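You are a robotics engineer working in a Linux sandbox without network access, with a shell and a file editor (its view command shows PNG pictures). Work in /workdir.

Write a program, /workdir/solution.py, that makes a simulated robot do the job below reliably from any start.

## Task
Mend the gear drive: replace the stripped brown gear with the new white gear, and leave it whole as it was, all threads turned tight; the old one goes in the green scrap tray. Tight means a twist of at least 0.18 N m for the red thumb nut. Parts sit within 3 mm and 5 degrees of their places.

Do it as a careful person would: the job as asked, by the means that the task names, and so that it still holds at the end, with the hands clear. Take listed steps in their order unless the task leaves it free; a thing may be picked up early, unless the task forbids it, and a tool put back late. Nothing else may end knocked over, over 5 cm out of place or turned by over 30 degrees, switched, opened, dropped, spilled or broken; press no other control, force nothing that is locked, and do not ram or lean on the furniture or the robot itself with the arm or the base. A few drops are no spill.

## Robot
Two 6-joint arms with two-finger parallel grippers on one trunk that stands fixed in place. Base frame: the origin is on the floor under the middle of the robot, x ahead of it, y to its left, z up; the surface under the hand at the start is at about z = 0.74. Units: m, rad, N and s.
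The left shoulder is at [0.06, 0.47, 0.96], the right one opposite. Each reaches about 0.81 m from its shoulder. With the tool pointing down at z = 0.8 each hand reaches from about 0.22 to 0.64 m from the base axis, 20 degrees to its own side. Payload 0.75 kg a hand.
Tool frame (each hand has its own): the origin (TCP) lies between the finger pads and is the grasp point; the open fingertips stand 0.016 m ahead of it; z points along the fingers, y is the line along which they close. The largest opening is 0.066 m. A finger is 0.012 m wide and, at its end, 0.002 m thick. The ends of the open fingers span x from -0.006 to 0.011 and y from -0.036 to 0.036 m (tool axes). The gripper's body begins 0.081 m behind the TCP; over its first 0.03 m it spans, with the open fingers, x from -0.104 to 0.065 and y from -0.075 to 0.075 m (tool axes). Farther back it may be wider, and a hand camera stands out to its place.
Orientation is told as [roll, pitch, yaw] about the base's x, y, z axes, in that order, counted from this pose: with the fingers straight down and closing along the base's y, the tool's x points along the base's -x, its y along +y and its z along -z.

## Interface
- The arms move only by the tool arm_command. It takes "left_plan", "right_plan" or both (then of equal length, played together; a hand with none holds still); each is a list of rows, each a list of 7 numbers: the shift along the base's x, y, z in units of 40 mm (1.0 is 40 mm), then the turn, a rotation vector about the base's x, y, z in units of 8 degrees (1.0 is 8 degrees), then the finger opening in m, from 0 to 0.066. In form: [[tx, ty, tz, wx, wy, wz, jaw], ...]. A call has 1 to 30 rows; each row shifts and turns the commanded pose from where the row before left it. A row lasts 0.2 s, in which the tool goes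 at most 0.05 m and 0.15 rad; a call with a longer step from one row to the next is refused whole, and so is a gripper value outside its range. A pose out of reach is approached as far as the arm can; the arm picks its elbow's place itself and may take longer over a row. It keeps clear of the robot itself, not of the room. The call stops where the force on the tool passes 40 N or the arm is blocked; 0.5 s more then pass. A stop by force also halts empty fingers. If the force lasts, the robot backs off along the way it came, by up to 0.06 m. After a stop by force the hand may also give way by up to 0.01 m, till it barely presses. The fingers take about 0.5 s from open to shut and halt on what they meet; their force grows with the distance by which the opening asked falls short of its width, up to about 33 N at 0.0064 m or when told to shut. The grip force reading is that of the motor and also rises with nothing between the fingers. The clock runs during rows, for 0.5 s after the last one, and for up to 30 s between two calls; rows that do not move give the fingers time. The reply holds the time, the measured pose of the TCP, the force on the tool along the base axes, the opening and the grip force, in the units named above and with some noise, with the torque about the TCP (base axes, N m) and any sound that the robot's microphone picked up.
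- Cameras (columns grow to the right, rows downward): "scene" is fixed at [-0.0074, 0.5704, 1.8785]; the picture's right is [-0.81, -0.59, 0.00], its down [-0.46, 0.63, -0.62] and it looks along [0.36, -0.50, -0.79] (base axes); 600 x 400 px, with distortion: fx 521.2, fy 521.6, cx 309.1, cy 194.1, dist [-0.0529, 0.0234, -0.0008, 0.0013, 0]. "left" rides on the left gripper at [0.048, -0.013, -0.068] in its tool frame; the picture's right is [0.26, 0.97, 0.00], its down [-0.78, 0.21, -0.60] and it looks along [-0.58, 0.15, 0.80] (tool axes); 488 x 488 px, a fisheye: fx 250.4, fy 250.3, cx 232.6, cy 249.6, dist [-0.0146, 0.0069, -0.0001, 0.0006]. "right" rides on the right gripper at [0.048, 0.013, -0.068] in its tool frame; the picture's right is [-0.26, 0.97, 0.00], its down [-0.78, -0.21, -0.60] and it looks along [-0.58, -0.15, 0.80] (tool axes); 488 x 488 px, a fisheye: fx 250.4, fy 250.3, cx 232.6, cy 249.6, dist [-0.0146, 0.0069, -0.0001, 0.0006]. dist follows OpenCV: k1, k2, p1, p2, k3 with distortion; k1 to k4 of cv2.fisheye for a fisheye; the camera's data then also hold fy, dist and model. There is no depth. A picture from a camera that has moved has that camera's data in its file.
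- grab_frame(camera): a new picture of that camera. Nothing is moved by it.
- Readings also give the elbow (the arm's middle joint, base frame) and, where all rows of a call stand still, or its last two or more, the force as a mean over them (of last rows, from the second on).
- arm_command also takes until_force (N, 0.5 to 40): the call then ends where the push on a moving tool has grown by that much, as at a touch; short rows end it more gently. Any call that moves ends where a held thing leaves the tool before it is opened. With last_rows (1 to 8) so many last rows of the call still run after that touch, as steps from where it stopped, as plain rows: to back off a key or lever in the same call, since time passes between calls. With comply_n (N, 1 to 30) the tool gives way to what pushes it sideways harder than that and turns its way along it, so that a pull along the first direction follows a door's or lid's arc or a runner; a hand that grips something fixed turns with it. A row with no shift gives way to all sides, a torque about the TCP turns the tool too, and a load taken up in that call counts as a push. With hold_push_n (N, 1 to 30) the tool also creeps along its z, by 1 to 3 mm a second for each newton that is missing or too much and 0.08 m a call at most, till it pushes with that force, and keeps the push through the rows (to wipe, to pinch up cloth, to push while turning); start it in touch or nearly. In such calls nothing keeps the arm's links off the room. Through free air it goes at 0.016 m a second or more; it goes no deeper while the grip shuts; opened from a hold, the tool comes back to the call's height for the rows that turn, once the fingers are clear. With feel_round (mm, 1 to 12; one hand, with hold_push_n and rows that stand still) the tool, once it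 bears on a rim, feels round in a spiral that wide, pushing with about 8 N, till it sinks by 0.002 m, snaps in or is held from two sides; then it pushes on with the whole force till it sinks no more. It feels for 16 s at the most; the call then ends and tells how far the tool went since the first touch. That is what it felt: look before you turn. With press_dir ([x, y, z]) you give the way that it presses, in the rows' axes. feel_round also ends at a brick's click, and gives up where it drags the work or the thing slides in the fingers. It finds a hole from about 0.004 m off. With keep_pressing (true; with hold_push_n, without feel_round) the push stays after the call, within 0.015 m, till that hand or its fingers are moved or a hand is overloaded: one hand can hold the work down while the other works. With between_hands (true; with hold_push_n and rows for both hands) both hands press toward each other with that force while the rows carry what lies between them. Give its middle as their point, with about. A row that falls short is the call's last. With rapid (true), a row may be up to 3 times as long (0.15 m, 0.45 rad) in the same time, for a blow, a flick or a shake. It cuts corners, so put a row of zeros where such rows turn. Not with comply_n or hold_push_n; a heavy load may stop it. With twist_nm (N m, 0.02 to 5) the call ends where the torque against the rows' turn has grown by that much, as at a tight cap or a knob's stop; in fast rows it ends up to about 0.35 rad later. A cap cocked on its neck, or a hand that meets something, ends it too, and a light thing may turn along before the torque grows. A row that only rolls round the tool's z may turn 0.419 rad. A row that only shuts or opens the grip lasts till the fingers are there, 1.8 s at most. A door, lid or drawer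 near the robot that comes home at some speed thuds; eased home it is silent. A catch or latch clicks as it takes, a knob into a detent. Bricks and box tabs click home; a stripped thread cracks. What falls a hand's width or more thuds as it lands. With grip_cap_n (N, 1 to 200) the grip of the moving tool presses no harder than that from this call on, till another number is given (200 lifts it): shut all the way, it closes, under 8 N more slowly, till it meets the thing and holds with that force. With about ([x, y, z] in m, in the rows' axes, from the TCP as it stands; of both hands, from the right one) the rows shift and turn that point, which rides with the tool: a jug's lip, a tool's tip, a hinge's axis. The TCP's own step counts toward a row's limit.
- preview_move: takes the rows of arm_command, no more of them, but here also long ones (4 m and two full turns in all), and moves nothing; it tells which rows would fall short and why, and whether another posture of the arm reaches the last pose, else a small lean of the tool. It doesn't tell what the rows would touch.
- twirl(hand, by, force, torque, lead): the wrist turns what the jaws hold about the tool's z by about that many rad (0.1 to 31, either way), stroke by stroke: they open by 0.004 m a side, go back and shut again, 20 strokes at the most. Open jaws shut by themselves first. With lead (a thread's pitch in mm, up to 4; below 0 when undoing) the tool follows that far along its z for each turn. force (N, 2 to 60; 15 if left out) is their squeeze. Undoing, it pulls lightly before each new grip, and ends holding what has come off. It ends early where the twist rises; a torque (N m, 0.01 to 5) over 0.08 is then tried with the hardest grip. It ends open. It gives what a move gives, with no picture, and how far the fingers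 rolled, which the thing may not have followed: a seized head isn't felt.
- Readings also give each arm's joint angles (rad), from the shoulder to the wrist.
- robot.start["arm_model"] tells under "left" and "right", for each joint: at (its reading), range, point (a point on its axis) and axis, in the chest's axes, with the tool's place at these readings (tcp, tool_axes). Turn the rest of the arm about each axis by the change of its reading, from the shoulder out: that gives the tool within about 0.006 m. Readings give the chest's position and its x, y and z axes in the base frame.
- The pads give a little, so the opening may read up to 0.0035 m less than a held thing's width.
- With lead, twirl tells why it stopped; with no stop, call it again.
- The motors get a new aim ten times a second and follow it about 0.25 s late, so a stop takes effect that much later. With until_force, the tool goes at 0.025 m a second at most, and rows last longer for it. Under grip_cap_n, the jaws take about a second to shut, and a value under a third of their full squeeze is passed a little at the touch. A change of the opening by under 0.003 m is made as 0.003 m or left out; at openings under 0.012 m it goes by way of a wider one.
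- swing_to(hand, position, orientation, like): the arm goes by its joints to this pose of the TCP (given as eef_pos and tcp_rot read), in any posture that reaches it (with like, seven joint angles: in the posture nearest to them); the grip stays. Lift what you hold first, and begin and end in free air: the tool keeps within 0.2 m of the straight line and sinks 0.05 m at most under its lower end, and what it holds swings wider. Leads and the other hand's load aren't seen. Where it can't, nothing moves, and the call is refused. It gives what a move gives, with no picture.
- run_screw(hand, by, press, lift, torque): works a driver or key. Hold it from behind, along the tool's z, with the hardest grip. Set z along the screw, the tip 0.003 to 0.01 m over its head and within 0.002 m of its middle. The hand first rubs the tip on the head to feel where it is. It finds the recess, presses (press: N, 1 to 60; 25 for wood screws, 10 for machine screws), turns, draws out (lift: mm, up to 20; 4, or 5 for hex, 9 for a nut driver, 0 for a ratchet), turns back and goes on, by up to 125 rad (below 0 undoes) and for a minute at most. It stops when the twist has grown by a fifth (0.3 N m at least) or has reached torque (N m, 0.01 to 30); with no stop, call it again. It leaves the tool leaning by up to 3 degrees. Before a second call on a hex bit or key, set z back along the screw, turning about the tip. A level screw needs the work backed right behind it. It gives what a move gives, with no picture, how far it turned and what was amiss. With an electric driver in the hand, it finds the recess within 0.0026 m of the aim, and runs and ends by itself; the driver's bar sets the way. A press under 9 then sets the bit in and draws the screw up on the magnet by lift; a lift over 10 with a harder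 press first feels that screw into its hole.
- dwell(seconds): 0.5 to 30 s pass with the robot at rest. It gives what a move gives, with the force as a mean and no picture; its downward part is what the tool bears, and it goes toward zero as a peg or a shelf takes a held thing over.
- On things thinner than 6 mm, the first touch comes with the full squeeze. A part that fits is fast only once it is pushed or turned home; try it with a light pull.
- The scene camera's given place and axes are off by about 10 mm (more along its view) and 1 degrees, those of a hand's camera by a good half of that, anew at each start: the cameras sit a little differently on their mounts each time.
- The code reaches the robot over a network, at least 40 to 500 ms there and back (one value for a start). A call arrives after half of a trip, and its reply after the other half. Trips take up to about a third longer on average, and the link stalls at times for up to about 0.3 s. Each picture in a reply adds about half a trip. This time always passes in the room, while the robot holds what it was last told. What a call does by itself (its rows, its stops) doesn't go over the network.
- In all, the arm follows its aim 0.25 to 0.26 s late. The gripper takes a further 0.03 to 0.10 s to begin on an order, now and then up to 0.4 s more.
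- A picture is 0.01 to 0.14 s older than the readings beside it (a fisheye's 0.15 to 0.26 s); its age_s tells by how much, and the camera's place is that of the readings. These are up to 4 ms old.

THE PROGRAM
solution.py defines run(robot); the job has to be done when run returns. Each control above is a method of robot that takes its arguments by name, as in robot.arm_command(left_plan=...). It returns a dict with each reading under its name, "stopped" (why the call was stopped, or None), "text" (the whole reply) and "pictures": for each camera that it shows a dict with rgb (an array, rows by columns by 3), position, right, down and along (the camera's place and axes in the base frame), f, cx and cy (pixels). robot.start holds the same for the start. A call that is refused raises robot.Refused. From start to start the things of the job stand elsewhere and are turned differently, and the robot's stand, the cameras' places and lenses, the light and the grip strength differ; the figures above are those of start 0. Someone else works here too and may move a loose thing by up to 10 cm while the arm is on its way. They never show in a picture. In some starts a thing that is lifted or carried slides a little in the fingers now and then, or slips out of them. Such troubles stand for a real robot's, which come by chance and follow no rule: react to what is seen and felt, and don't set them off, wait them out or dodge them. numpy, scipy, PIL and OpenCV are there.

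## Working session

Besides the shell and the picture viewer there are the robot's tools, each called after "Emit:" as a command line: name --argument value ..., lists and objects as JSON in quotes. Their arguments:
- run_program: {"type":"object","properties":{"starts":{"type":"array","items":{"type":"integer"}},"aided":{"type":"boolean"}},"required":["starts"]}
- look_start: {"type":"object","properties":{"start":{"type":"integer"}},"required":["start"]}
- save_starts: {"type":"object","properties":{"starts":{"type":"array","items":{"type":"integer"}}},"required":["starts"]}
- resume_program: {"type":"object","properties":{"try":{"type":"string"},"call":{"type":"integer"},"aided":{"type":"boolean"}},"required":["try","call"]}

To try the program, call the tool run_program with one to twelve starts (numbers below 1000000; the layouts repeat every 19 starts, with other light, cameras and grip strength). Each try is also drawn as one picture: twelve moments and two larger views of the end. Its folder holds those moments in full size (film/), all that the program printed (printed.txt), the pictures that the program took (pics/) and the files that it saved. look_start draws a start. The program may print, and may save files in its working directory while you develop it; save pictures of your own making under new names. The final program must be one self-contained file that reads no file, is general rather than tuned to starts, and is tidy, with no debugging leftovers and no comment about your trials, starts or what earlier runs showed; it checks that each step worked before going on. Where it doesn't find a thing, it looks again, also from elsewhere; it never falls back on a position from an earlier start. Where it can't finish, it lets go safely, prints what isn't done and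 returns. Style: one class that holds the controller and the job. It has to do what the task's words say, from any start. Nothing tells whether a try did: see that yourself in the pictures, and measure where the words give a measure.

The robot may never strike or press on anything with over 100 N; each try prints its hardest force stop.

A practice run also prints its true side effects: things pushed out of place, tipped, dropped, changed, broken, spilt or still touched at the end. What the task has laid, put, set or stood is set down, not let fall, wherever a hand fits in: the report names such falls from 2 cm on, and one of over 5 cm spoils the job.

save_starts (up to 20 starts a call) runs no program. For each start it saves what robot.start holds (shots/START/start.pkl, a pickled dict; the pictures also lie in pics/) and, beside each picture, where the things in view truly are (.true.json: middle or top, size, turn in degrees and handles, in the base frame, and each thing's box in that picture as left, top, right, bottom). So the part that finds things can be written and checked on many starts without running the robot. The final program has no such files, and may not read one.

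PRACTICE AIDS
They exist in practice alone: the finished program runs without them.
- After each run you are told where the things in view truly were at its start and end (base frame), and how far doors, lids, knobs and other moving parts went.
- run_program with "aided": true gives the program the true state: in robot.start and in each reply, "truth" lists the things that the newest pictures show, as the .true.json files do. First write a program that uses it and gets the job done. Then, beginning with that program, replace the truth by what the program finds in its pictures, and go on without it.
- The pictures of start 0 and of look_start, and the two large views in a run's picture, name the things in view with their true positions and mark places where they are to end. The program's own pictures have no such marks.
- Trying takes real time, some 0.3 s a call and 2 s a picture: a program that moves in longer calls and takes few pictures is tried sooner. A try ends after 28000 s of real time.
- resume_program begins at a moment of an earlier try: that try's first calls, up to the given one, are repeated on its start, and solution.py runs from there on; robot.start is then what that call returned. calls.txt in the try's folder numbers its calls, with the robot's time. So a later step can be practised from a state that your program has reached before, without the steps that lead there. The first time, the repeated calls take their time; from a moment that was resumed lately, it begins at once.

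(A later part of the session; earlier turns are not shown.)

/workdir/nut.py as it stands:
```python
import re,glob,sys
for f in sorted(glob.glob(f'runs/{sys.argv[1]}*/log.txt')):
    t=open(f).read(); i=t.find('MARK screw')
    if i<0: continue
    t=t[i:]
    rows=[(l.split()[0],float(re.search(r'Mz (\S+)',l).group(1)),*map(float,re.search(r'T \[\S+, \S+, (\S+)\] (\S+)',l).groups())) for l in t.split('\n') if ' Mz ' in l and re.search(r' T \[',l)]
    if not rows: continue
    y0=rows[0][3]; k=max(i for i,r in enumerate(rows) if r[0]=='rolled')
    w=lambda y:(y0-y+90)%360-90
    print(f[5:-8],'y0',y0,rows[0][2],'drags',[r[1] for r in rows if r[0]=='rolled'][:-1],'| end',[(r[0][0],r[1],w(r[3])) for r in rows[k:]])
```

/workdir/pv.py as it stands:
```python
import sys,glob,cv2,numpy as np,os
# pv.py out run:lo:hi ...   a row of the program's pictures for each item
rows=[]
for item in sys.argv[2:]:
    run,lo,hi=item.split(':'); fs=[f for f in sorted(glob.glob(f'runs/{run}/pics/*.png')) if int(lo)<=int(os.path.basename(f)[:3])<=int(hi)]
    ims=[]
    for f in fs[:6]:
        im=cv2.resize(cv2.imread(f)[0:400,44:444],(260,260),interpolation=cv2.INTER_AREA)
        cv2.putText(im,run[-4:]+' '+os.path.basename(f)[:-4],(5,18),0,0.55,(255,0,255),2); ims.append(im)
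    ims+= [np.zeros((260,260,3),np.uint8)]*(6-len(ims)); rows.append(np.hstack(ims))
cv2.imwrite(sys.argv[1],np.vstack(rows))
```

View /workdir/v/m.png

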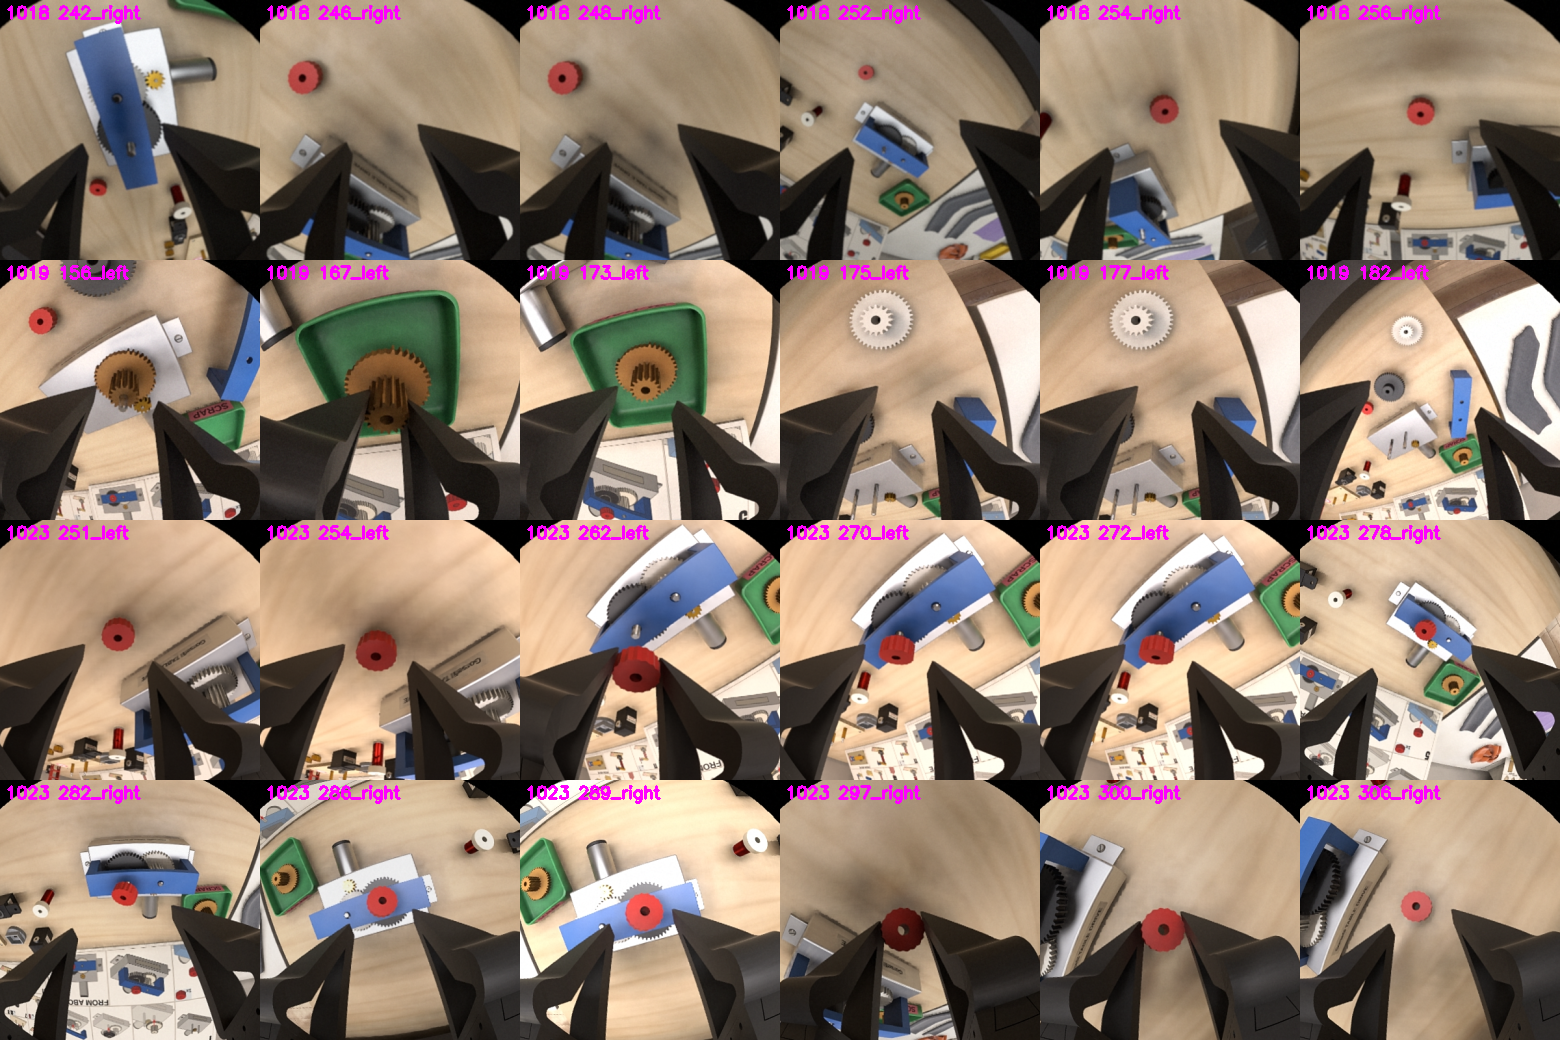

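Emit:
run_program --starts '[1024,1025,1026,1027,1028,1029,1030,1031,1032,1033,1034,1035]'

```text
start 1024: the program ran to its end; ended at 639 s after 318 calls; force stops 0; side effects: none; picture: runs/026_start1024/film.png
truly, at the start (base frame, m): new white gear middle [0.365, 0.104, 0.756], turned -153.0 degrees; black output gear middle [0.424, -0.059, 0.787], turned -90.0 degrees; blue bridge middle [0.424, -0.04, 0.791], turned -90.0 degrees; red thumb nut middle [0.424, -0.059, 0.821], turned -90.0 degrees; stripped brown gear middle [0.424, -0.021, 0.786], turned -90.0 degrees; scrap tray top [0.605, 0.029, 0.744], turned -71.0 degrees; red magnet coil middle [0.469, -0.195, 0.766], turned 90.0 degrees; base servo middle [0.469, -0.3, 0.763], turned -90.0 degrees; dark grey sock middle [0.502, 0.255, 0.744], its own corners (two of the hem, then the upper outer ends) [[0.363, 0.3, 0.745], [0.491, 0.19, 0.745], [0.654, 0.254, 0.746], [0.63, 0.306, 0.747]], the middle of its top edge [0.474, 0.262, 0.741], 100% lying open; shoulder servo middle [0.569, -0.25, 0.766], turned -90.0 degrees; brass thumb nut middle [0.449, -0.405, 0.748], turned 90.0 degrees; grey turntable middle [0.569, -0.335, 0.75], turned -90.0 degrees; dark grey sock middle [0.502, 0.365, 0.744], its own corners (two of the hem, then the upper outer ends) [[0.363, 0.41, 0.745], [0.491, 0.3, 0.745], [0.654, 0.364, 0.746], [0.63, 0.416, 0.747]], the middle of its top edge [0.474, 0.372, 0.741], 100% lying open; green scrap tray middle [0.605, 0.029, 0.752], turned -71.0 degrees
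truly, at the end (base frame, m): new white gear middle [0.424, -0.021, 0.786], turned -162.0 degrees; black output gear middle [0.424, -0.059, 0.787], turned -88.0 degrees; blue bridge middle [0.424, -0.04, 0.791], turned -90.0 degrees; red thumb nut middle [0.424, -0.059, 0.821], turned -156.0 degrees; stripped brown gear middle [0.602, 0.027, 0.76], turned -106.0 degrees; scrap tray top [0.605, 0.029, 0.744], turned -71.0 degrees; brass thumb nut middle [0.449, -0.405, 0.748], turned 90.0 degrees; brass thumb nut middle [0.449, -0.47, 0.748], turned 90.0 degrees; base servo middle [0.469, -0.3, 0.763], turned -90.0 degrees; dark grey sock middle [0.502, 0.365, 0.744], its own corners (two of the hem, then the upper outer ends) [[0.363, 0.41, 0.745], [0.491, 0.3, 0.745], [0.654, 0.364, 0.746], [0.63, 0.416, 0.747]], the middle of its top edge [0.474, 0.372, 0.741], 100% lying open; red magnet coil middle [0.469, -0.195, 0.766], turned 90.0 degrees; purple screen cloth middle [0.461, 0.576, 0.74], its own corners [[0.338, 0.702, 0.741], [0.334, 0.463, 0.742], [0.575, 0.456, 0.741], [0.58, 0.694, 0.741]], 100% lying open; yellow link middle [0.449, -0.616, 0.758], turned -90.0 degrees; dark grey sock middle [0.502, 0.255, 0.744], its own corners (two of the hem, then the upper outer ends) [[0.363, 0.3, 0.745], [0.491, 0.19, 0.745], [0.654, 0.254, 0.746], [0.63, 0.306, 0.747]], the middle of its top edge [0.474, 0.262, 0.741], 100% lying open; grey turntable middle [0.569, -0.335, 0.75], turned -90.0 degrees; shoulder servo middle [0.569, -0.25, 0.766], turned -90.0 degrees
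The drive is mended and the old gear is in the tray. The nut bore about 0.28 N m.

start 1025: the program ran to its end; ended at 512 s after 284 calls; force stops 0; side effects: none; picture: runs/026_start1025/film.png
truly, at the start (base frame, m): new white gear middle [0.299, 0.132, 0.756], turned 145.0 degrees; black output gear middle [0.424, 0.041, 0.787], turned -90.0 degrees; blue bridge middle [0.424, 0.06, 0.791], turned -90.0 degrees; red thumb nut middle [0.424, 0.041, 0.821], turned -90.0 degrees; stripped brown gear middle [0.424, 0.079, 0.786], turned -90.0 degrees; scrap tray top [0.601, 0.132, 0.744], turned -97.0 degrees; red magnet coil middle [0.469, -0.095, 0.766], turned 90.0 degrees; dark grey sock middle [0.502, 0.355, 0.744], its own corners (two of the hem, then the upper outer ends) [[0.363, 0.4, 0.745], [0.491, 0.29, 0.745], [0.654, 0.354, 0.746], [0.63, 0.406, 0.747]], the middle of its top edge [0.474, 0.362, 0.741], 100% lying open; base servo middle [0.469, -0.2, 0.763], turned -90.0 degrees; dark grey sock middle [0.502, 0.465, 0.744], its own corners (two of the hem, then the upper outer ends) [[0.363, 0.51, 0.745], [0.491, 0.4, 0.745], [0.654, 0.464, 0.746], [0.63, 0.516, 0.747]], the middle of its top edge [0.474, 0.472, 0.741], 100% lying open; shoulder servo middle [0.569, -0.15, 0.766], turned -90.0 degrees; brass thumb nut middle [0.449, -0.305, 0.748], turned 90.0 degrees; grey turntable middle [0.569, -0.235, 0.75], turned -90.0 degrees; green scrap tray middle [0.601, 0.132, 0.752], turned -97.0 degrees; brass thumb nut middle [0.449, -0.37, 0.748], turned 90.0 degrees; purple screen cloth middle [0.461, 0.676, 0.74], its own corners [[0.338, 0.802, 0.741], [0.334, 0.563, 0.742], [0.575, 0.556, 0.741], [0.58, 0.794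, 0.741]], 100% lying open
truly, at the end (base frame, m): new white gear middle [0.424, 0.078, 0.786], turned 163.0 degrees; black output gear middle [0.424, 0.042, 0.787], turned 180.0 degrees; blue bridge middle [0.424, 0.06, 0.791], turned -90.0 degrees; red thumb nut middle [0.424, 0.041, 0.821], turned 131.0 degrees; stripped brown gear middle [0.606, 0.13, 0.76], turned -75.0 degrees; scrap tray top [0.601, 0.132, 0.744], turned -97.0 degrees; brass thumb nut middle [0.449, -0.37, 0.748], turned 90.0 degrees; brass thumb nut middle [0.449, -0.305, 0.748], turned 90.0 degrees; yellow link middle [0.449, -0.516, 0.758], turned -90.0 degrees; dark grey sock middle [0.502, 0.355, 0.744], its own corners (two of the hem, then the upper outer ends) [[0.363, 0.4, 0.745], [0.491, 0.29, 0.745], [0.654, 0.354, 0.746], [0.63, 0.406, 0.747]], the middle of its top edge [0.474, 0.362, 0.741], 100% lying open; dark grey sock middle [0.502, 0.465, 0.744], its own corners (two of the hem, then the upper outer ends) [[0.363, 0.51, 0.745], [0.491, 0.4, 0.745], [0.654, 0.464, 0.746], [0.63, 0.516, 0.747]], the middle of its top edge [0.474, 0.472, 0.741], 100% lying open; base servo middle [0.469, -0.2, 0.763], turned -90.0 degrees; purple screen cloth middle [0.461, 0.676, 0.74], its own corners [[0.338, 0.802, 0.741], [0.334, 0.563, 0.742], [0.575, 0.556, 0.741], [0.58, 0.794, 0.741]], 100% lying open; red magnet coil middle [0.469, -0.095, 0.766], turned 90.0 degrees; steel magnet core middle [0.469, -0.745, 0.787], turned 90.0 degrees; shoulder servo middle [0.569, -0.15, 0.766], turned -90.0 degrees
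The drive is mended and the old gear is in the tray. The nut bore about 0.28 N m.

start 1026: the program ran to its end; ended at 582 s after 312 calls; force stops 0; side effects: none; picture: runs/026_start1026/film.png
truly, at the start (base frame, m): new white gear middle [0.363, 0.094, 0.756], turned 178.0 degrees; black output gear middle [0.424, -0.059, 0.787], turned -90.0 degrees; blue bridge middle [0.424, -0.04, 0.791], turned -90.0 degrees; red thumb nut middle [0.424, -0.059, 0.821], turned -90.0 degrees; stripped brown gear middle [0.424, -0.021, 0.786], turned -90.0 degrees; scrap tray top [0.526, 0.101, 0.744], turned 134.0 degrees; dark grey sock middle [0.502, 0.255, 0.744], its own corners (two of the hem, then the upper outer ends) [[0.363, 0.3, 0.745], [0.491, 0.19, 0.745], [0.654, 0.254, 0.746], [0.63, 0.306, 0.747]], the middle of its top edge [0.474, 0.262, 0.741], 100% lying open; green scrap tray middle [0.526, 0.101, 0.752], turned 134.0 degrees; red magnet coil middle [0.469, -0.195, 0.766], turned 90.0 degrees; dark grey sock middle [0.502, 0.365, 0.744], its own corners (two of the hem, then the upper outer ends) [[0.363, 0.41, 0.745], [0.491, 0.3, 0.745], [0.654, 0.364, 0.746], [0.63, 0.416, 0.747]], the middle of its top edge [0.474, 0.372, 0.741], 100% lying open; base servo middle [0.469, -0.3, 0.763], turned -90.0 degrees; shoulder servo middle [0.569, -0.25, 0.766], turned -90.0 degrees
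truly, at the end (base frame, m): new white gear middle [0.424, -0.022, 0.786], turned 178.0 degrees; black output gear middle [0.424, -0.059, 0.787], turned -90.0 degrees; blue bridge middle [0.424, -0.04, 0.791], turned -90.0 degrees; red thumb nut middle [0.424, -0.059, 0.821], turned -140.0 degrees; stripped brown gear middle [0.523, 0.098, 0.76], turned -62.0 degrees; scrap tray top [0.526, 0.101, 0.744], turned 134.0 degrees; brass thumb nut middle [0.449, -0.405, 0.748], turned 90.0 degrees; brass thumb nut middle [0.449, -0.47, 0.748], turned 90.0 degrees; base servo middle [0.469, -0.3, 0.763], turned -90.0 degrees; dark grey sock middle [0.502, 0.365, 0.744], its own corners (two of the hem, then the upper outer ends) [[0.363, 0.41, 0.745], [0.491, 0.3, 0.745], [0.654, 0.364, 0.746], [0.63, 0.416, 0.747]], the middle of its top edge [0.474, 0.372, 0.741], 100% lying open; red magnet coil middle [0.469, -0.195, 0.766], turned 90.0 degrees; purple screen cloth middle [0.461, 0.576, 0.74], its own corners [[0.338, 0.702, 0.741], [0.334, 0.463, 0.742], [0.575, 0.456, 0.741], [0.58, 0.694, 0.741]], 100% lying open; dark grey sock middle [0.502, 0.255, 0.744], its own corners (two of the hem, then the upper outer ends) [[0.363, 0.3, 0.745], [0.491, 0.19, 0.745], [0.654, 0.254, 0.746], [0.63, 0.306, 0.747]], the middle of its top edge [0.474, 0.262, 0.741], 100% lying open; yellow link middle [0.449, -0.616, 0.758], turned -90.0 degrees; grey turntable middle [0.569, -0.335, 0.75], turned -90.0 degrees; shoulder servo middle [0.569, -0.25, 0.766], turned -90.0 degrees
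Mishap: the blue bridge did not go all the way down.
The drive is mended and the old gear is in the tray. The nut bore about 0.32 N m.

start 1027: the program ran to its end; ended at 670 s after 336 calls; force stops 0; side effects: none; picture: runs/026_start1027/film.png
truly, at the start (base frame, m): new white gear middle [0.347, 0.169, 0.756], turned -142.0 degrees; black output gear middle [0.424, -0.009, 0.787], turned -90.0 degrees; blue bridge middle [0.424, 0.01, 0.791], turned -90.0 degrees; red thumb nut middle [0.424, -0.009, 0.821], turned -90.0 degrees; stripped brown gear middle [0.424, 0.029, 0.786], turned -90.0 degrees; scrap tray top [0.556, 0.12, 0.744], turned -115.0 degrees; red magnet coil middle [0.469, -0.145, 0.766], turned 90.0 degrees; base servo middle [0.469, -0.25, 0.763], turned -90.0 degrees; shoulder servo middle [0.569, -0.2, 0.766], turned -90.0 degrees; brass thumb nut middle [0.449, -0.355, 0.748], turned 90.0 degrees; grey turntable middle [0.569, -0.285, 0.75], turned -90.0 degrees; green scrap tray middle [0.556, 0.12, 0.752], turned -115.0 degrees; dark grey sock middle [0.502, 0.305, 0.744], its own corners (two of the hem, then the upper outer ends) [[0.363, 0.35, 0.745], [0.491, 0.24, 0.745], [0.654, 0.304, 0.746], [0.63, 0.356, 0.747]], the middle of its top edge [0.474, 0.312, 0.741], 100% lying open; brass thumb nut middle [0.449, -0.42, 0.748], turned 90.0 degrees; gear drive leaflet middle [0.738, 0.0, 0.873], turned -90.0 degrees
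truly, at the end (base frame, m): new white gear middle [0.424, 0.029, 0.786], turned -135.0 degrees; black output gear middle [0.424, -0.009, 0.787], turned -89.0 degrees; blue bridge middle [0.424, 0.01, 0.791], turned -90.0 degrees; red thumb nut middle [0.424, -0.009, 0.821], turned -136.0 degrees; stripped brown gear middle [0.556, 0.12, 0.76], turned -75.0 degrees; scrap tray top [0.556, 0.12, 0.744], turned -115.0 degrees; brass thumb nut middle [0.449, -0.42, 0.748], turned 90.0 degrees; brass thumb nut middle [0.449, -0.355, 0.748], turned 90.0 degrees; base servo middle [0.469, -0.25, 0.763], turned -90.0 degrees; yellow link middle [0.449, -0.566, 0.758], turned -90.0 degrees; dark grey sock middle [0.502, 0.415, 0.744], its own corners (two of the hem, then the upper outer ends) [[0.363, 0.46, 0.745], [0.491, 0.35, 0.745], [0.654, 0.414, 0.746], [0.63, 0.466, 0.747]], the middle of its top edge [0.474, 0.422, 0.741], 100% lying open; dark grey sock middle [0.502, 0.305, 0.744], its own corners (two of the hem, then the upper outer ends) [[0.363, 0.35, 0.745], [0.491, 0.24, 0.745], [0.654, 0.304, 0.746], [0.63, 0.356, 0.747]], the middle of its top edge [0.474, 0.312, 0.741], 100% lying open; red magnet coil middle [0.469, -0.145, 0.766], turned 90.0 degrees; grey turntable middle [0.569, -0.285, 0.75], turned -90.0 degrees; shoulder servo middle [0.569, -0.2, 0.766], turned -90.0 degrees; green scrap tray middle [0.556, 0.12, 0.752], turned -115.0 degrees
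Mishap: the black gear is not where it was expected.
The drive is mended and the old gear is in the tray. The nut bore about 0.32 N m.

start 1028: the program ran to its end; ended at 638 s after 294 calls; force stops 0; side effects: none; picture: runs/026_start1028/film.png
truly, at the start (base frame, m): new white gear middle [0.309, 0.074, 0.756], turned 18.0 degrees; black output gear middle [0.424, -0.059, 0.787], turned -90.0 degrees; blue bridge middle [0.424, -0.04, 0.791], turned -90.0 degrees; red thumb nut middle [0.424, -0.059, 0.821], turned -90.0 degrees; stripped brown gear middle [0.424, -0.021, 0.786], turned -90.0 degrees; scrap tray top [0.606, 0.029, 0.744], turned -77.0 degrees; red magnet coil middle [0.469, -0.195, 0.766], turned 90.0 degrees; base servo middle [0.469, -0.3, 0.763], turned -90.0 degrees; shoulder servo middle [0.569, -0.25, 0.766], turned -90.0 degrees; brass thumb nut middle [0.449, -0.405, 0.748], turned 90.0 degrees; grey turntable middle [0.569, -0.335, 0.75], turned -90.0 degrees; dark grey sock middle [0.502, 0.255, 0.744], its own corners (two of the hem, then the upper outer ends) [[0.363, 0.3, 0.745], [0.491, 0.19, 0.745], [0.654, 0.254, 0.746], [0.63, 0.306, 0.747]], the middle of its top edge [0.474, 0.262, 0.741], 100% lying open; brass thumb nut middle [0.449, -0.47, 0.748], turned 90.0 degrees; green scrap tray middle [0.606, 0.029, 0.752], turned -77.0 degrees; dark grey sock middle [0.502, 0.365, 0.744], its own corners (two of the hem, then the upper outer ends) [[0.363, 0.41, 0.745], [0.491, 0.3, 0.745], [0.654, 0.364, 0.746], [0.63, 0.416, 0.747]], the middle of its top edge [0.474, 0.372, 0.741], 100% lying open
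truly, at the end (base frame, m): new white gear middle [0.424, -0.022, 0.786], turned 34.0 degrees; black output gear middle [0.424, -0.059, 0.787], turned -90.0 degrees; blue bridge middle [0.424, -0.04, 0.791], turned -90.0 degrees; red thumb nut middle [0.424, -0.059, 0.821], turned -140.0 degrees; stripped brown gear middle [0.606, 0.027, 0.76], turned -106.0 degrees; scrap tray top [0.606, 0.029, 0.744], turned -77.0 degrees; brass thumb nut middle [0.449, -0.405, 0.748], turned 90.0 degrees; brass thumb nut middle [0.449, -0.47, 0.748], turned 90.0 degrees; base servo middle [0.469, -0.3, 0.763], turned -90.0 degrees; dark grey sock middle [0.502, 0.365, 0.744], its own corners (two of the hem, then the upper outer ends) [[0.363, 0.41, 0.745], [0.491, 0.3, 0.745], [0.654, 0.364, 0.746], [0.63, 0.416, 0.747]], the middle of its top edge [0.474, 0.372, 0.741], 100% lying open; purple screen cloth middle [0.461, 0.576, 0.74], its own corners [[0.338, 0.702, 0.741], [0.334, 0.463, 0.742], [0.575, 0.456, 0.741], [0.58, 0.694, 0.741]], 100% lying open; red magnet coil middle [0.469, -0.195, 0.766], turned 90.0 degrees; dark grey sock middle [0.502, 0.255, 0.744], its own corners (two of the hem, then the upper outer ends) [[0.363, 0.3, 0.745], [0.491, 0.19, 0.745], [0.654, 0.254, 0.746], [0.63, 0.306, 0.747]], the middle of its top edge [0.474, 0.262, 0.741], 100% lying open; yellow link middle [0.449, -0.616, 0.758], turned -90.0 degrees; grey turntable middle [0.569, -0.335, 0.75], turned -90.0 degrees; shoulder servo middle [0.569, -0.25, 0.766], turned -90.0 degrees
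The drive is mended and the old gear is in the tray. The nut bore about 0.29 N m.

start 1029: the program ran to its end; ended at 590 s after 295 calls; force stops 0; side effects: none; picture: runs/026_start1029/film.png
truly, at the start (base frame, m): new white gear middle [0.308, 0.011, 0.756], turned -119.0 degrees; black output gear middle [0.424, -0.059, 0.787], turned -90.0 degrees; blue bridge middle [0.424, -0.04, 0.791], turned -90.0 degrees; red thumb nut middle [0.424, -0.059, 0.821], turned -90.0 degrees; stripped brown gear middle [0.424, -0.021, 0.786], turned -90.0 degrees; scrap tray top [0.423, 0.106, 0.744], turned 82.0 degrees; red magnet coil middle [0.469, -0.195, 0.766], turned 90.0 degrees; base servo middle [0.469, -0.3, 0.763], turned -90.0 degrees; green scrap tray middle [0.423, 0.106, 0.752], turned 82.0 degrees; shoulder servo middle [0.569, -0.25, 0.766], turned -90.0 degrees; brass thumb nut middle [0.449, -0.405, 0.748], turned 90.0 degrees; grey turntable middle [0.569, -0.335, 0.75], turned -90.0 degrees; dark grey sock middle [0.502, 0.255, 0.744], its own corners (two of the hem, then the upper outer ends) [[0.363, 0.3, 0.745], [0.491, 0.19, 0.745], [0.654, 0.254, 0.746], [0.63, 0.306, 0.747]], the middle of its top edge [0.474, 0.262, 0.741], 100% lying open
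truly, at the end (base frame, m): new white gear middle [0.424, -0.021, 0.786], turned -115.0 degrees; black output gear middle [0.424, -0.058, 0.787], turned -90.0 degrees; blue bridge middle [0.424, -0.04, 0.791], turned -90.0 degrees; red thumb nut middle [0.424, -0.059, 0.821], turned -123.0 degrees; stripped brown gear middle [0.425, 0.107, 0.76], turned -31.0 degrees; scrap tray top [0.423, 0.106, 0.744], turned 81.0 degrees; brass thumb nut middle [0.449, -0.405, 0.748], turned 90.0 degrees; brass thumb nut middle [0.449, -0.47, 0.748], turned 90.0 degrees; base servo middle [0.469, -0.3, 0.763], turned -90.0 degrees; red magnet coil middle [0.469, -0.195, 0.766], turned 90.0 degrees; yellow link middle [0.449, -0.616, 0.758], turned -90.0 degrees; dark grey sock middle [0.502, 0.255, 0.744], its own corners (two of the hem, then the upper outer ends) [[0.363, 0.3, 0.745], [0.491, 0.19, 0.745], [0.654, 0.254, 0.746], [0.63, 0.306, 0.747]], the middle of its top edge [0.474, 0.262, 0.741], 100% lying open; grey turntable middle [0.569, -0.335, 0.75], turned -90.0 degrees; shoulder servo middle [0.569, -0.25, 0.766], turned -90.0 degrees; green scrap tray middle [0.423, 0.106, 0.752], turned 81.0 degrees
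The drive is mended and the old gear is in the tray. The nut bore about 0.28 N m.

start 1030: the program ran to its end; ended at 515 s after 286 calls; force stops 0; side effects: none; picture: runs/026_start1030/film.png
truly, at the start (base frame, m): new white gear middle [0.293, -0.083, 0.756], turned -46.0 degrees; black output gear middle [0.424, -0.109, 0.787], turned -90.0 degrees; blue bridge middle [0.424, -0.09, 0.791], turned -90.0 degrees; red thumb nut middle [0.424, -0.109, 0.821], turned -90.0 degrees; stripped brown gear middle [0.424, -0.071, 0.786], turned -90.0 degrees; scrap tray top [0.603, -0.028, 0.744], turned -112.0 degrees; dark grey sock middle [0.502, 0.205, 0.744], its own corners (two of the hem, then the upper outer ends) [[0.363, 0.25, 0.745], [0.491, 0.14, 0.745], [0.654, 0.204, 0.746], [0.63, 0.256, 0.747]], the middle of its top edge [0.474, 0.212, 0.741], 100% lying open; dark grey sock middle [0.502, 0.315, 0.744], its own corners (two of the hem, then the upper outer ends) [[0.363, 0.36, 0.745], [0.491, 0.25, 0.745], [0.654, 0.314, 0.746], [0.63, 0.366, 0.747]], the middle of its top edge [0.474, 0.322, 0.741], 100% lying open; green scrap tray middle [0.603, -0.028, 0.752], turned -112.0 degrees; red magnet coil middle [0.469, -0.245, 0.766], turned 90.0 degrees; base servo middle [0.469, -0.35, 0.763], turned -90.0 degrees
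truly, at the end (base frame, m): new white gear middle [0.424, -0.072, 0.786], turned -61.0 degrees; black output gear middle [0.424, -0.109, 0.787], turned -90.0 degrees; blue bridge middle [0.424, -0.09, 0.791], turned -90.0 degrees; red thumb nut middle [0.424, -0.109, 0.821], turned -126.0 degrees; stripped brown gear middle [0.603, -0.028, 0.76], turned 0.0 degrees; scrap tray top [0.603, -0.028, 0.744], turned -112.0 degrees; base servo middle [0.469, -0.35, 0.763], turned -90.0 degrees; brass thumb nut middle [0.449, -0.455, 0.748], turned 90.0 degrees; brass thumb nut middle [0.449, -0.52, 0.748], turned 90.0 degrees; red magnet coil middle [0.469, -0.245, 0.766], turned 90.0 degrees; purple screen cloth middle [0.461, 0.526, 0.74], its own corners [[0.338, 0.652, 0.741], [0.334, 0.413, 0.742], [0.575, 0.406, 0.741], [0.58, 0.644, 0.741]], 100% lying open; grey turntable middle [0.569, -0.385, 0.75], turned -90.0 degrees; shoulder servo middle [0.569, -0.3, 0.766], turned -90.0 degrees; dark grey sock middle [0.502, 0.205, 0.744], its own corners (two of the hem, then the upper outer ends) [[0.363, 0.25, 0.745], [0.491, 0.14, 0.745], [0.654, 0.204, 0.746], [0.63, 0.256, 0.747]], the middle of its top edge [0.474, 0.212, 0.741], 100% lying open; yellow link middle [0.449, -0.666, 0.758], turned -90.0 degrees
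The drive is mended and the old gear is in the tray. The nut bore about 0.39 N m.

start 1031: the program ran to its end; ended at 570 s after 308 calls; force stops 0; side effects: none; picture: runs/026_start1031/film.png
truly, at the start (base frame, m): new white gear middle [0.314, 0.089, 0.756], turned -30.0 degrees; black output gear middle [0.424, -0.059, 0.787], turned -90.0 degrees; blue bridge middle [0.424, -0.04, 0.791], turned -90.0 degrees; red thumb nut middle [0.424, -0.059, 0.821], turned -90.0 degrees; stripped brown gear middle [0.424, -0.021, 0.786], turned -90.0 degrees; scrap tray top [0.582, 0.076, 0.744], turned -85.0 degrees; red magnet coil middle [0.469, -0.195, 0.766], turned 90.0 degrees; base servo middle [0.469, -0.3, 0.763], turned -90.0 degrees; shoulder servo middle [0.569, -0.25, 0.766], turned -90.0 degrees; dark grey sock middle [0.502, 0.256, 0.744], its own corners (two of the hem, then the upper outer ends) [[0.363, 0.3, 0.745], [0.491, 0.19, 0.745], [0.654, 0.255, 0.746], [0.63, 0.306, 0.747]], the middle of its top edge [0.474, 0.262, 0.741], 100% lying open; brass thumb nut middle [0.449, -0.405, 0.748], turned 90.0 degrees; grey turntable middle [0.569, -0.335, 0.75], turned -90.0 degrees; green scrap tray middle [0.582, 0.076, 0.752], turned -85.0 degrees; dark grey sock middle [0.502, 0.366, 0.744], its own corners (two of the hem, then the upper outer ends) [[0.363, 0.41, 0.745], [0.491, 0.3, 0.745], [0.654, 0.365, 0.746], [0.63, 0.416, 0.747]], the middle of its top edge [0.474, 0.372, 0.741], 100% lying open; brass thumb nut middle [0.449, -0.47, 0.748], turned 90.0 degrees
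truly, at the end (base frame, m): new white gear middle [0.424, -0.021, 0.786], turned -11.0 degrees; black output gear middle [0.424, -0.059, 0.787], turned -90.0 degrees; blue bridge middle [0.424, -0.04, 0.791], turned -90.0 degrees; red thumb nut middle [0.424, -0.059, 0.821], turned -110.0 degrees; stripped brown gear middle [0.579, 0.076, 0.76], turned -76.0 degrees; scrap tray top [0.582, 0.076, 0.744], turned -85.0 degrees; brass thumb nut middle [0.449, -0.405, 0.748], turned 90.0 degrees; brass thumb nut middle [0.449, -0.47, 0.748], turned 90.0 degrees; base servo middle [0.469, -0.3, 0.763], turned -90.0 degrees; dark grey sock middle [0.502, 0.366, 0.744], its own corners (two of the hem, then the upper outer ends) [[0.363, 0.41, 0.745], [0.491, 0.3, 0.745], [0.654, 0.365, 0.746], [0.63, 0.416, 0.747]], the middle of its top edge [0.474, 0.372, 0.741], 100% lying open; purple screen cloth middle [0.461, 0.576, 0.74], its own corners [[0.338, 0.702, 0.741], [0.334, 0.463, 0.742], [0.575, 0.456, 0.741], [0.579, 0.695, 0.741]], 100% lying open; red magnet coil middle [0.469, -0.195, 0.766], turned 90.0 degrees; dark grey sock middle [0.502, 0.256, 0.744], its own corners (two of the hem, then the upper outer ends) [[0.363, 0.3, 0.745], [0.491, 0.19, 0.745], [0.654, 0.255, 0.746], [0.63, 0.306, 0.747]], the middle of its top edge [0.474, 0.262, 0.741], 100% lying open; yellow link middle [0.449, -0.616, 0.758], turned -90.0 degrees; grey turntable middle [0.569, -0.335, 0.75], turned -90.0 degrees; shoulder servo middle [0.569, -0.25, 0.766], turned -90.0 degrees
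Mishap: the blue bridge left the fingers.
Mishap: the black gear did not go all the way down.
The drive is mended and the old gear is in the tray. The nut bore about 0.35 N m.

start 1032: the program ran to its end; ended at 501 s after 301 calls; force stops 0; side effects: none; picture: runs/026_start1032/film.png
truly, at the start (base frame, m): new white gear middle [0.369, 0.038, 0.756], turned -35.0 degrees; black output gear middle [0.424, -0.109, 0.787], turned -90.0 degrees; blue bridge middle [0.424, -0.09, 0.791], turned -90.0 degrees; red thumb nut middle [0.424, -0.109, 0.821], turned -90.0 degrees; stripped brown gear middle [0.424, -0.071, 0.786], turned -90.0 degrees; scrap tray top [0.561, 0.002, 0.744], turned -75.0 degrees; red magnet coil middle [0.469, -0.245, 0.766], turned 90.0 degrees; base servo middle [0.469, -0.35, 0.763], turned -90.0 degrees; shoulder servo middle [0.569, -0.3, 0.766], turned -90.0 degrees; dark grey sock middle [0.502, 0.205, 0.744], its own corners (two of the hem, then the upper outer ends) [[0.363, 0.25, 0.745], [0.491, 0.14, 0.745], [0.654, 0.204, 0.746], [0.63, 0.256, 0.747]], the middle of its top edge [0.474, 0.212, 0.741], 100% lying open; grey turntable middle [0.569, -0.385, 0.75], turned -90.0 degrees; green scrap tray middle [0.561, 0.002, 0.752], turned -75.0 degrees; brass thumb nut middle [0.449, -0.455, 0.748], turned 90.0 degrees; dark grey sock middle [0.502, 0.315, 0.744], its own corners (two of the hem, then the upper outer ends) [[0.363, 0.36, 0.745], [0.491, 0.25, 0.745], [0.654, 0.314, 0.746], [0.63, 0.366, 0.747]], the middle of its top edge [0.474, 0.322, 0.741], 100% lying open; gear drive leaflet middle [0.759, -0.118, 0.873], turned -86.0 degrees; brass thumb nut middle [0.449, -0.52, 0.748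], turned 90.0 degrees
truly, at the end (base frame, m): new white gear middle [0.424, -0.071, 0.786], turned -20.0 degrees; black output gear middle [0.424, -0.109, 0.787], turned -93.0 degrees; blue bridge middle [0.424, -0.09, 0.791], turned -90.0 degrees; red thumb nut middle [0.424, -0.109, 0.821], turned -107.0 degrees; stripped brown gear middle [0.561, 0.001, 0.76], turned -1.0 degrees; scrap tray top [0.561, 0.002, 0.744], turned -75.0 degrees; base servo middle [0.469, -0.35, 0.763], turned -90.0 degrees; brass thumb nut middle [0.449, -0.455, 0.748], turned 90.0 degrees; brass thumb nut middle [0.449, -0.52, 0.748], turned 90.0 degrees; red magnet coil middle [0.469, -0.245, 0.766], turned 90.0 degrees; purple screen cloth middle [0.461, 0.526, 0.74], its own corners [[0.338, 0.652, 0.741], [0.334, 0.413, 0.742], [0.575, 0.406, 0.741], [0.58, 0.644, 0.741]], 100% lying open; dark grey sock middle [0.502, 0.315, 0.744], its own corners (two of the hem, then the upper outer ends) [[0.363, 0.36, 0.745], [0.491, 0.25, 0.745], [0.654, 0.314, 0.746], [0.63, 0.366, 0.747]], the middle of its top edge [0.474, 0.322, 0.741], 100% lying open; grey turntable middle [0.569, -0.385, 0.75], turned -90.0 degrees; shoulder servo middle [0.569, -0.3, 0.766], turned -90.0 degrees; dark grey sock middle [0.502, 0.205, 0.744], its own corners (two of the hem, then the upper outer ends) [[0.363, 0.25, 0.745], [0.491, 0.14, 0.745], [0.654, 0.204, 0.746], [0.63, 0.256, 0.747]], the middle of its top edge [0.474, 0.212, 0.741], 100% lying open; yellow link middle [0.449, -0.666, 0.758], turned -90.0 degrees
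Mishap: the black gear did not go all the way down.
The drive is mended and the old gear is in the tray. The nut bore about 0.30 N m.

start 1033: the program ran to its end; ended at 546 s after 303 calls; force stops 0; side effects: none; picture: runs/026_start1033/film.png
truly, at the start (base frame, m): new white gear middle [0.321, 0.0, 0.756], turned 151.0 degrees; black output gear middle [0.424, -0.059, 0.787], turned -90.0 degrees; blue bridge middle [0.424, -0.04, 0.791], turned -90.0 degrees; red thumb nut middle [0.424, -0.059, 0.821], turned -90.0 degrees; stripped brown gear middle [0.424, -0.021, 0.786], turned -90.0 degrees; scrap tray top [0.593, 0.038, 0.744], turned -96.0 degrees; red magnet coil middle [0.469, -0.195, 0.766], turned 90.0 degrees; base servo middle [0.469, -0.3, 0.763], turned -90.0 degrees; dark grey sock middle [0.502, 0.256, 0.744], its own corners (two of the hem, then the upper outer ends) [[0.363, 0.3, 0.745], [0.491, 0.19, 0.745], [0.654, 0.255, 0.746], [0.63, 0.306, 0.747]], the middle of its top edge [0.474, 0.262, 0.741], 100% lying open; shoulder servo middle [0.569, -0.25, 0.766], turned -90.0 degrees; green scrap tray middle [0.593, 0.038, 0.752], turned -96.0 degrees; brass thumb nut middle [0.449, -0.405, 0.748], turned 90.0 degrees; dark grey sock middle [0.502, 0.366, 0.744], its own corners (two of the hem, then the upper outer ends) [[0.363, 0.41, 0.745], [0.491, 0.3, 0.745], [0.654, 0.365, 0.746], [0.63, 0.416, 0.747]], the middle of its top edge [0.474, 0.372, 0.741], 100% lying open; grey turntable middle [0.569, -0.335, 0.75], turned -90.0 degrees; brass thumb nut middle [0.449, -0.47, 0.748], turned 90.0 degrees
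truly, at the end (base frame, m): new white gear middle [0.424, -0.021, 0.786], turned 6.0 degrees; black output gear middle [0.424, -0.058, 0.787], turned -90.0 degrees; blue bridge middle [0.424, -0.039, 0.791], turned -90.0 degrees; red thumb nut middle [0.424, -0.059, 0.821], turned -123.0 degrees; stripped brown gear middle [0.592, 0.039, 0.76], turned -91.0 degrees; scrap tray top [0.593, 0.038, 0.744], turned -96.0 degrees; brass thumb nut middle [0.449, -0.405, 0.748], turned 90.0 degrees; brass thumb nut middle [0.449, -0.47, 0.748], turned 90.0 degrees; base servo middle [0.469, -0.3, 0.763], turned -90.0 degrees; dark grey sock middle [0.502, 0.366, 0.744], its own corners (two of the hem, then the upper outer ends) [[0.363, 0.41, 0.745], [0.491, 0.3, 0.745], [0.654, 0.365, 0.746], [0.63, 0.416, 0.747]], the middle of its top edge [0.474, 0.372, 0.741], 100% lying open; purple screen cloth middle [0.461, 0.576, 0.74], its own corners [[0.338, 0.702, 0.741], [0.334, 0.463, 0.742], [0.575, 0.456, 0.741], [0.579, 0.695, 0.741]], 100% lying open; red magnet coil middle [0.469, -0.195, 0.766], turned 90.0 degrees; dark grey sock middle [0.502, 0.256, 0.744], its own corners (two of the hem, then the upper outer ends) [[0.363, 0.3, 0.745], [0.491, 0.19, 0.745], [0.654, 0.255, 0.746], [0.63, 0.306, 0.747]], the middle of its top edge [0.474, 0.262, 0.741], 100% lying open; yellow link middle [0.449, -0.616, 0.758], turned -90.0 degrees; grey turntable middle [0.569, -0.335, 0.75], turned -90.0 degrees; shoulder servo middle [0.569, -0.25, 0.766], turned -90.0 degrees
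Mishap: the white gear did not go all the way down.
The drive is mended and the old gear is in the tray. The nut bore about 0.30 N m.

start 1034: the program ran to its end; ended at 562 s after 308 calls; force stops 0; side effects: none; picture: runs/026_start1034/film.png
truly, at the start (base frame, m): new white gear middle [0.334, 0.119, 0.756], turned -82.0 degrees; black output gear middle [0.424, -0.009, 0.787], turned -90.0 degrees; blue bridge middle [0.424, 0.01, 0.791], turned -90.0 degrees; red thumb nut middle [0.424, -0.009, 0.821], turned -90.0 degrees; stripped brown gear middle [0.424, 0.029, 0.786], turned -90.0 degrees; scrap tray top [0.536, 0.122, 0.744], turned -90.0 degrees; red magnet coil middle [0.469, -0.145, 0.766], turned 90.0 degrees; dark grey sock middle [0.502, 0.305, 0.744], its own corners (two of the hem, then the upper outer ends) [[0.363, 0.35, 0.745], [0.491, 0.24, 0.745], [0.654, 0.304, 0.746], [0.63, 0.356, 0.747]], the middle of its top edge [0.474, 0.312, 0.741], 100% lying open; dark grey sock middle [0.502, 0.415, 0.744], its own corners (two of the hem, then the upper outer ends) [[0.363, 0.46, 0.745], [0.491, 0.35, 0.745], [0.654, 0.414, 0.746], [0.63, 0.466, 0.747]], the middle of its top edge [0.474, 0.422, 0.741], 100% lying open; base servo middle [0.469, -0.25, 0.763], turned -90.0 degrees; green scrap tray middle [0.536, 0.122, 0.752], turned -90.0 degrees; shoulder servo middle [0.569, -0.2, 0.766], turned -90.0 degrees; brass thumb nut middle [0.449, -0.355, 0.748], turned 90.0 degrees; grey turntable middle [0.569, -0.285, 0.75], turned -90.0 degrees
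truly, at the end (base frame, m): new white gear middle [0.424, 0.029, 0.786], turned -76.0 degrees; black output gear middle [0.424, -0.009, 0.787], turned -88.0 degrees; blue bridge middle [0.424, 0.01, 0.791], turned -90.0 degrees; red thumb nut middle [0.424, -0.009, 0.821], turned -102.0 degrees; stripped brown gear middle [0.538, 0.122, 0.76], turned -79.0 degrees; scrap tray top [0.536, 0.122, 0.744], turned -90.0 degrees; brass thumb nut middle [0.449, -0.42, 0.748], turned 90.0 degrees; brass thumb nut middle [0.449, -0.355, 0.748], turned 90.0 degrees; dark grey sock middle [0.502, 0.415, 0.744], its own corners (two of the hem, then the upper outer ends) [[0.363, 0.46, 0.745], [0.491, 0.35, 0.745], [0.654, 0.414, 0.746], [0.63, 0.466, 0.747]], the middle of its top edge [0.474, 0.422, 0.741], 100% lying open; base servo middle [0.469, -0.25, 0.763], turned -90.0 degrees; yellow link middle [0.449, -0.566, 0.758], turned -90.0 degrees; dark grey sock middle [0.502, 0.305, 0.744], its own corners (two of the hem, then the upper outer ends) [[0.363, 0.35, 0.745], [0.491, 0.24, 0.745], [0.654, 0.304, 0.746], [0.63, 0.356, 0.747]], the middle of its top edge [0.474, 0.312, 0.741], 100% lying open; red magnet coil middle [0.469, -0.145, 0.766], turned 90.0 degrees; grey turntable middle [0.569, -0.285, 0.75], turned -90.0 degrees; shoulder servo middle [0.569, -0.2, 0.766], turned -90.0 degrees; green scrap tray middle [0.536, 0.122, 0.752], turned -90.0 degrees
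The drive is mended and the old gear is in the tray. The nut bore about 0.29 N m.

start 1035: the program ran to its end; ended at 593 s after 312 calls; force stops 0; side effects: none; picture: runs/026_start1035/film.png
truly, at the start (base frame, m): new white gear middle [0.312, -0.04, 0.756], turned -20.0 degrees; black output gear middle [0.424, -0.059, 0.787], turned -90.0 degrees; blue bridge middle [0.424, -0.04, 0.791], turned -90.0 degrees; red thumb nut middle [0.424, -0.059, 0.821], turned -90.0 degrees; stripped brown gear middle [0.424, -0.021, 0.786], turned -90.0 degrees; scrap tray top [0.558, 0.062, 0.744], turned 23.0 degrees; red magnet coil middle [0.469, -0.195, 0.766], turned 90.0 degrees; base servo middle [0.469, -0.3, 0.763], turned -90.0 degrees; shoulder servo middle [0.569, -0.25, 0.766], turned -90.0 degrees; brass thumb nut middle [0.449, -0.405, 0.748], turned 90.0 degrees; grey turntable middle [0.569, -0.335, 0.75], turned -90.0 degrees; green scrap tray middle [0.558, 0.062, 0.752], turned 23.0 degrees; dark grey sock middle [0.502, 0.255, 0.744], its own corners (two of the hem, then the upper outer ends) [[0.363, 0.3, 0.745], [0.491, 0.19, 0.745], [0.654, 0.254, 0.746], [0.63, 0.306, 0.747]], the middle of its top edge [0.474, 0.262, 0.741], 100% lying open; brass thumb nut middle [0.449, -0.47, 0.748], turned 90.0 degrees
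truly, at the end (base frame, m): new white gear middle [0.424, -0.021, 0.786], turned -17.0 degrees; black output gear middle [0.424, -0.059, 0.787], turned -90.0 degrees; blue bridge middle [0.424, -0.04, 0.791], turned -90.0 degrees; red thumb nut middle [0.424, -0.059, 0.821], turned -141.0 degrees; stripped brown gear middle [0.558, 0.059, 0.76], turned -79.0 degrees; scrap tray top [0.558, 0.062, 0.744], turned 23.0 degrees; brass thumb nut middle [0.449, -0.405, 0.748], turned 90.0 degrees; brass thumb nut middle [0.449, -0.47, 0.748], turned 90.0 degrees; base servo middle [0.469, -0.3, 0.763], turned -90.0 degrees; dark grey sock middle [0.502, 0.365, 0.744], its own corners (two of the hem, then the upper outer ends) [[0.363, 0.41, 0.745], [0.491, 0.3, 0.745], [0.654, 0.364, 0.746], [0.63, 0.416, 0.747]], the middle of its top edge [0.474, 0.372, 0.741], 100% lying open; purple screen cloth middle [0.461, 0.576, 0.74], its own corners [[0.338, 0.702, 0.741], [0.334, 0.463, 0.742], [0.575, 0.456, 0.741], [0.58, 0.694, 0.741]], 100% lying open; red magnet coil middle [0.469, -0.195, 0.766], turned 90.0 degrees; dark grey sock middle [0.502, 0.255, 0.744], its own corners (two of the hem, then the upper outer ends) [[0.363, 0.3, 0.745], [0.491, 0.19, 0.745], [0.654, 0.254, 0.746], [0.63, 0.306, 0.747]], the middle of its top edge [0.474, 0.262, 0.741], 100% lying open; yellow link middle [0.449, -0.616, 0.758], turned -90.0 degrees; grey turntable middle [0.569, -0.335, 0.75], turned -90.0 degrees; shoulder servo middle [0.569, -0.25, 0.766], turned -90.0 degrees
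Mishap: the brown gear did not go all the way down.
Mishap: the red thumb nut did not go all the way down.
The drive is mended and the old gear is in the tray. The nut bore about 0.30 N m.
```

```bash
cd /workdir && python nut.py 024 | cut -c1-330; ls runs/026_start1031/pics/*.png | xargs -n1 basename | tr '\n' ' '; python pv.py v/m.png 026_start1031:110:142 026_start1031:143:175
```

```text
024_start62 y0 -104.0 0.827 drags [0.14, 0.04, 0.05, 0.09, 0.13, 0.14] | end [('r', -0.41, 21.0), ('o', -0.15, 21.0), ('s', 0.08, 21.0), ('p', 0.3, 24.0), ('p', 0.32, 26.0), ('p', 0.38, 29.0), ('p', 0.43, 31.0), ('o', 0.13, 31.0)]
024_start63 y0 -95.0 0.827 drags [0.09, 0.13, 0.07, 0.09, 0.11, 0.12] | end [('r', -0.35, 35.0), ('o', -0.08, 35.0), ('s', -0.07, 35.0), ('p', 0.28, 38.0), ('p', 0.35, 41.0), ('p', 0.32, 43.0), ('p', 0.35, 46.0), ('p', 0.43, 49.0), ('o', 0.12, 49.0)]
024_start64 y0 -88.0 0.827 drags [0.09, 0.13, 0.14, 0.11, 0.13, 0.15] | end [('r', -0.38, 41.0), ('o', -0.12, 41.0), ('s', -0.1, 41.0), ('p', 0.32, 43.0), ('p', 0.43, 47.0), ('p', 0.44, 49.0), ('o', 0.07, 49.0)]
024_start65 y0 -53.0 0.827 drags [0.08, 0.17, 0.12, 0.16, 0.11, 0.17] | end [('r', -0.31, 18.0), ('o', -0.04, 17.0), ('s', -0.09, 17.0), ('p', 0.26, 20.0), ('p', 0.34, 23.0), ('p', 0.32, 26.0), ('p', 0.44, 29.0), ('p', 0.37, 31.0), ('p', 0.4, 34.0), ('o', 0.11, 34.0)]
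024_start66 y0 -60.0 0.827 drags [0.13, 0.1, 0.08, 0.12, 0.11, 0.09] | end [('r', -0.39, 40.0), ('o', -0.04, 40.0), ('s', 0.01, 40.0), ('p', 0.22, 42.0), ('p', 0.37, 44.0), ('p', 0.43, 47.0), ('o', 0.11, 47.0)]
024_start67 y0 42.0 0.827 drags [0.14, 0.15, 0.18, 0.09, 0.1, 0.16] | end [('r', -0.33, 32.0), ('o', -0.08, 32.0), ('s', 0.13, 32.0), ('p', 0.39, 33.0), ('p', 0.47, 33.0), ('o', 0.11, 33.0)]
024_start68 y0 -106.0 0.827 drags [0.15, 0.14, 0.11, 0.05, 0.1, 0.05] | end [('r', -0.34, 36.0), ('o', -0.09, 36.0), ('s', 0.07, 36.0), ('p', 0.36, 38.0), ('p', 0.3, 41.0), ('p', 0.35, 44.0), ('p', 0.4, 47.0), ('p', 0.42, 49.0), ('o', 0.0, 49.0)]
024_start70 y0 -91.0 0.827 drags [0.09, 0.13, 0.15, 0.12, 0.12, 0.15] | end [('r', -0.29, 17.0), ('o', -0.14, 16.0), ('s', 0.06, 16.0), ('p', 0.31, 19.0), ('p', 0.32, 22.0), ('p', 0.34, 25.0), ('p', 0.34, 28.0), ('p', 0.42, 31.0), ('p', 0.43, 33.0), ('o', 0.12, 33.0)]
024_start73 y0 -105.0 0.827 drags [0.09, 0.13, 0.09, 0.12, 0.11, 0.12] | end [('r', -0.44, 44.0), ('o', -0.14, 44.0), ('s', 0.12, 44.0), ('p', 0.35, 45.0), ('p', 0.39, 48.0), ('p', 0.43, 50.0), ('o', 0.08, 51.0)]
024_start74 y0 -104.0 0.827 drags [0.12, 0.11, 0.11, 0.15, 0.11, 0.09] | end [('r', -0.36, 20.0), ('o', -0.09, 20.0), ('s', 0.04, 20.0), ('p', 0.3, 23.0), ('p', 0.33, 25.0), ('p', 0.35, 28.0), ('p', 0.35, 30.0), ('p', 0.4, 33.0), ('p', 0.45, 35.0), ('o', 0.08, 35.0)]
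024_start78 y0 -109.0 0.827 drags [0.12, 0.09, 0.13, 0.18, 0.08, 0.08] | end [('r', -0.26, 47.0), ('o', -0.12, 47.0), ('s', 0.02, 47.0), ('p', 0.39, 50.0), ('p', 0.48, 50.0), ('o', 0.14, 51.0)]
024_start80 y0 -88.0 0.827 drags [0.18, 0.14, 0.14, 0.09, 0.11, 0.08] | end [('r', -0.37, 23.0), ('o', -0.11, 23.0), ('s', 0.14, 23.0), ('p', 0.32, 26.0), ('p', 0.38, 29.0), ('p', 0.41, 32.0), ('p', 0.44, 34.0), ('o', 0.12, 34.0)]
000_left.png 000_right.png 000_scene.png 004_left.png 006_left.png 008_left.png 011_left.png 013_left.png 015_left.png 019_right.png 022_right.png 024_right.png 027_right.png 029_right.png 032_right.png 034_right.png 038_left.png 041_left.png 045_right.png 049_left.png 052_left.png 058_right.png 106_right.png 113_right.png 117_right.png 131_right.png 133_right.png 136_right.png 139_right.png 150_right.png 157_right.png 162_left.png 172_left.png 179_left.png 184_right.png 187_right.png 195_right.png 207_right.png 210_right.png 213_right.png 221_right.png 230_right.png 233_right.png 241_right.png 244_right.png 248_right.png 255_right.png 263_right.png 266_right.png 269_right.png 276_right.png 284_right.png 286_right.png 336_right.png 340_left.png 342_left.png 345_left.png 347_left.png 349_left.png 351_left.png 
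```

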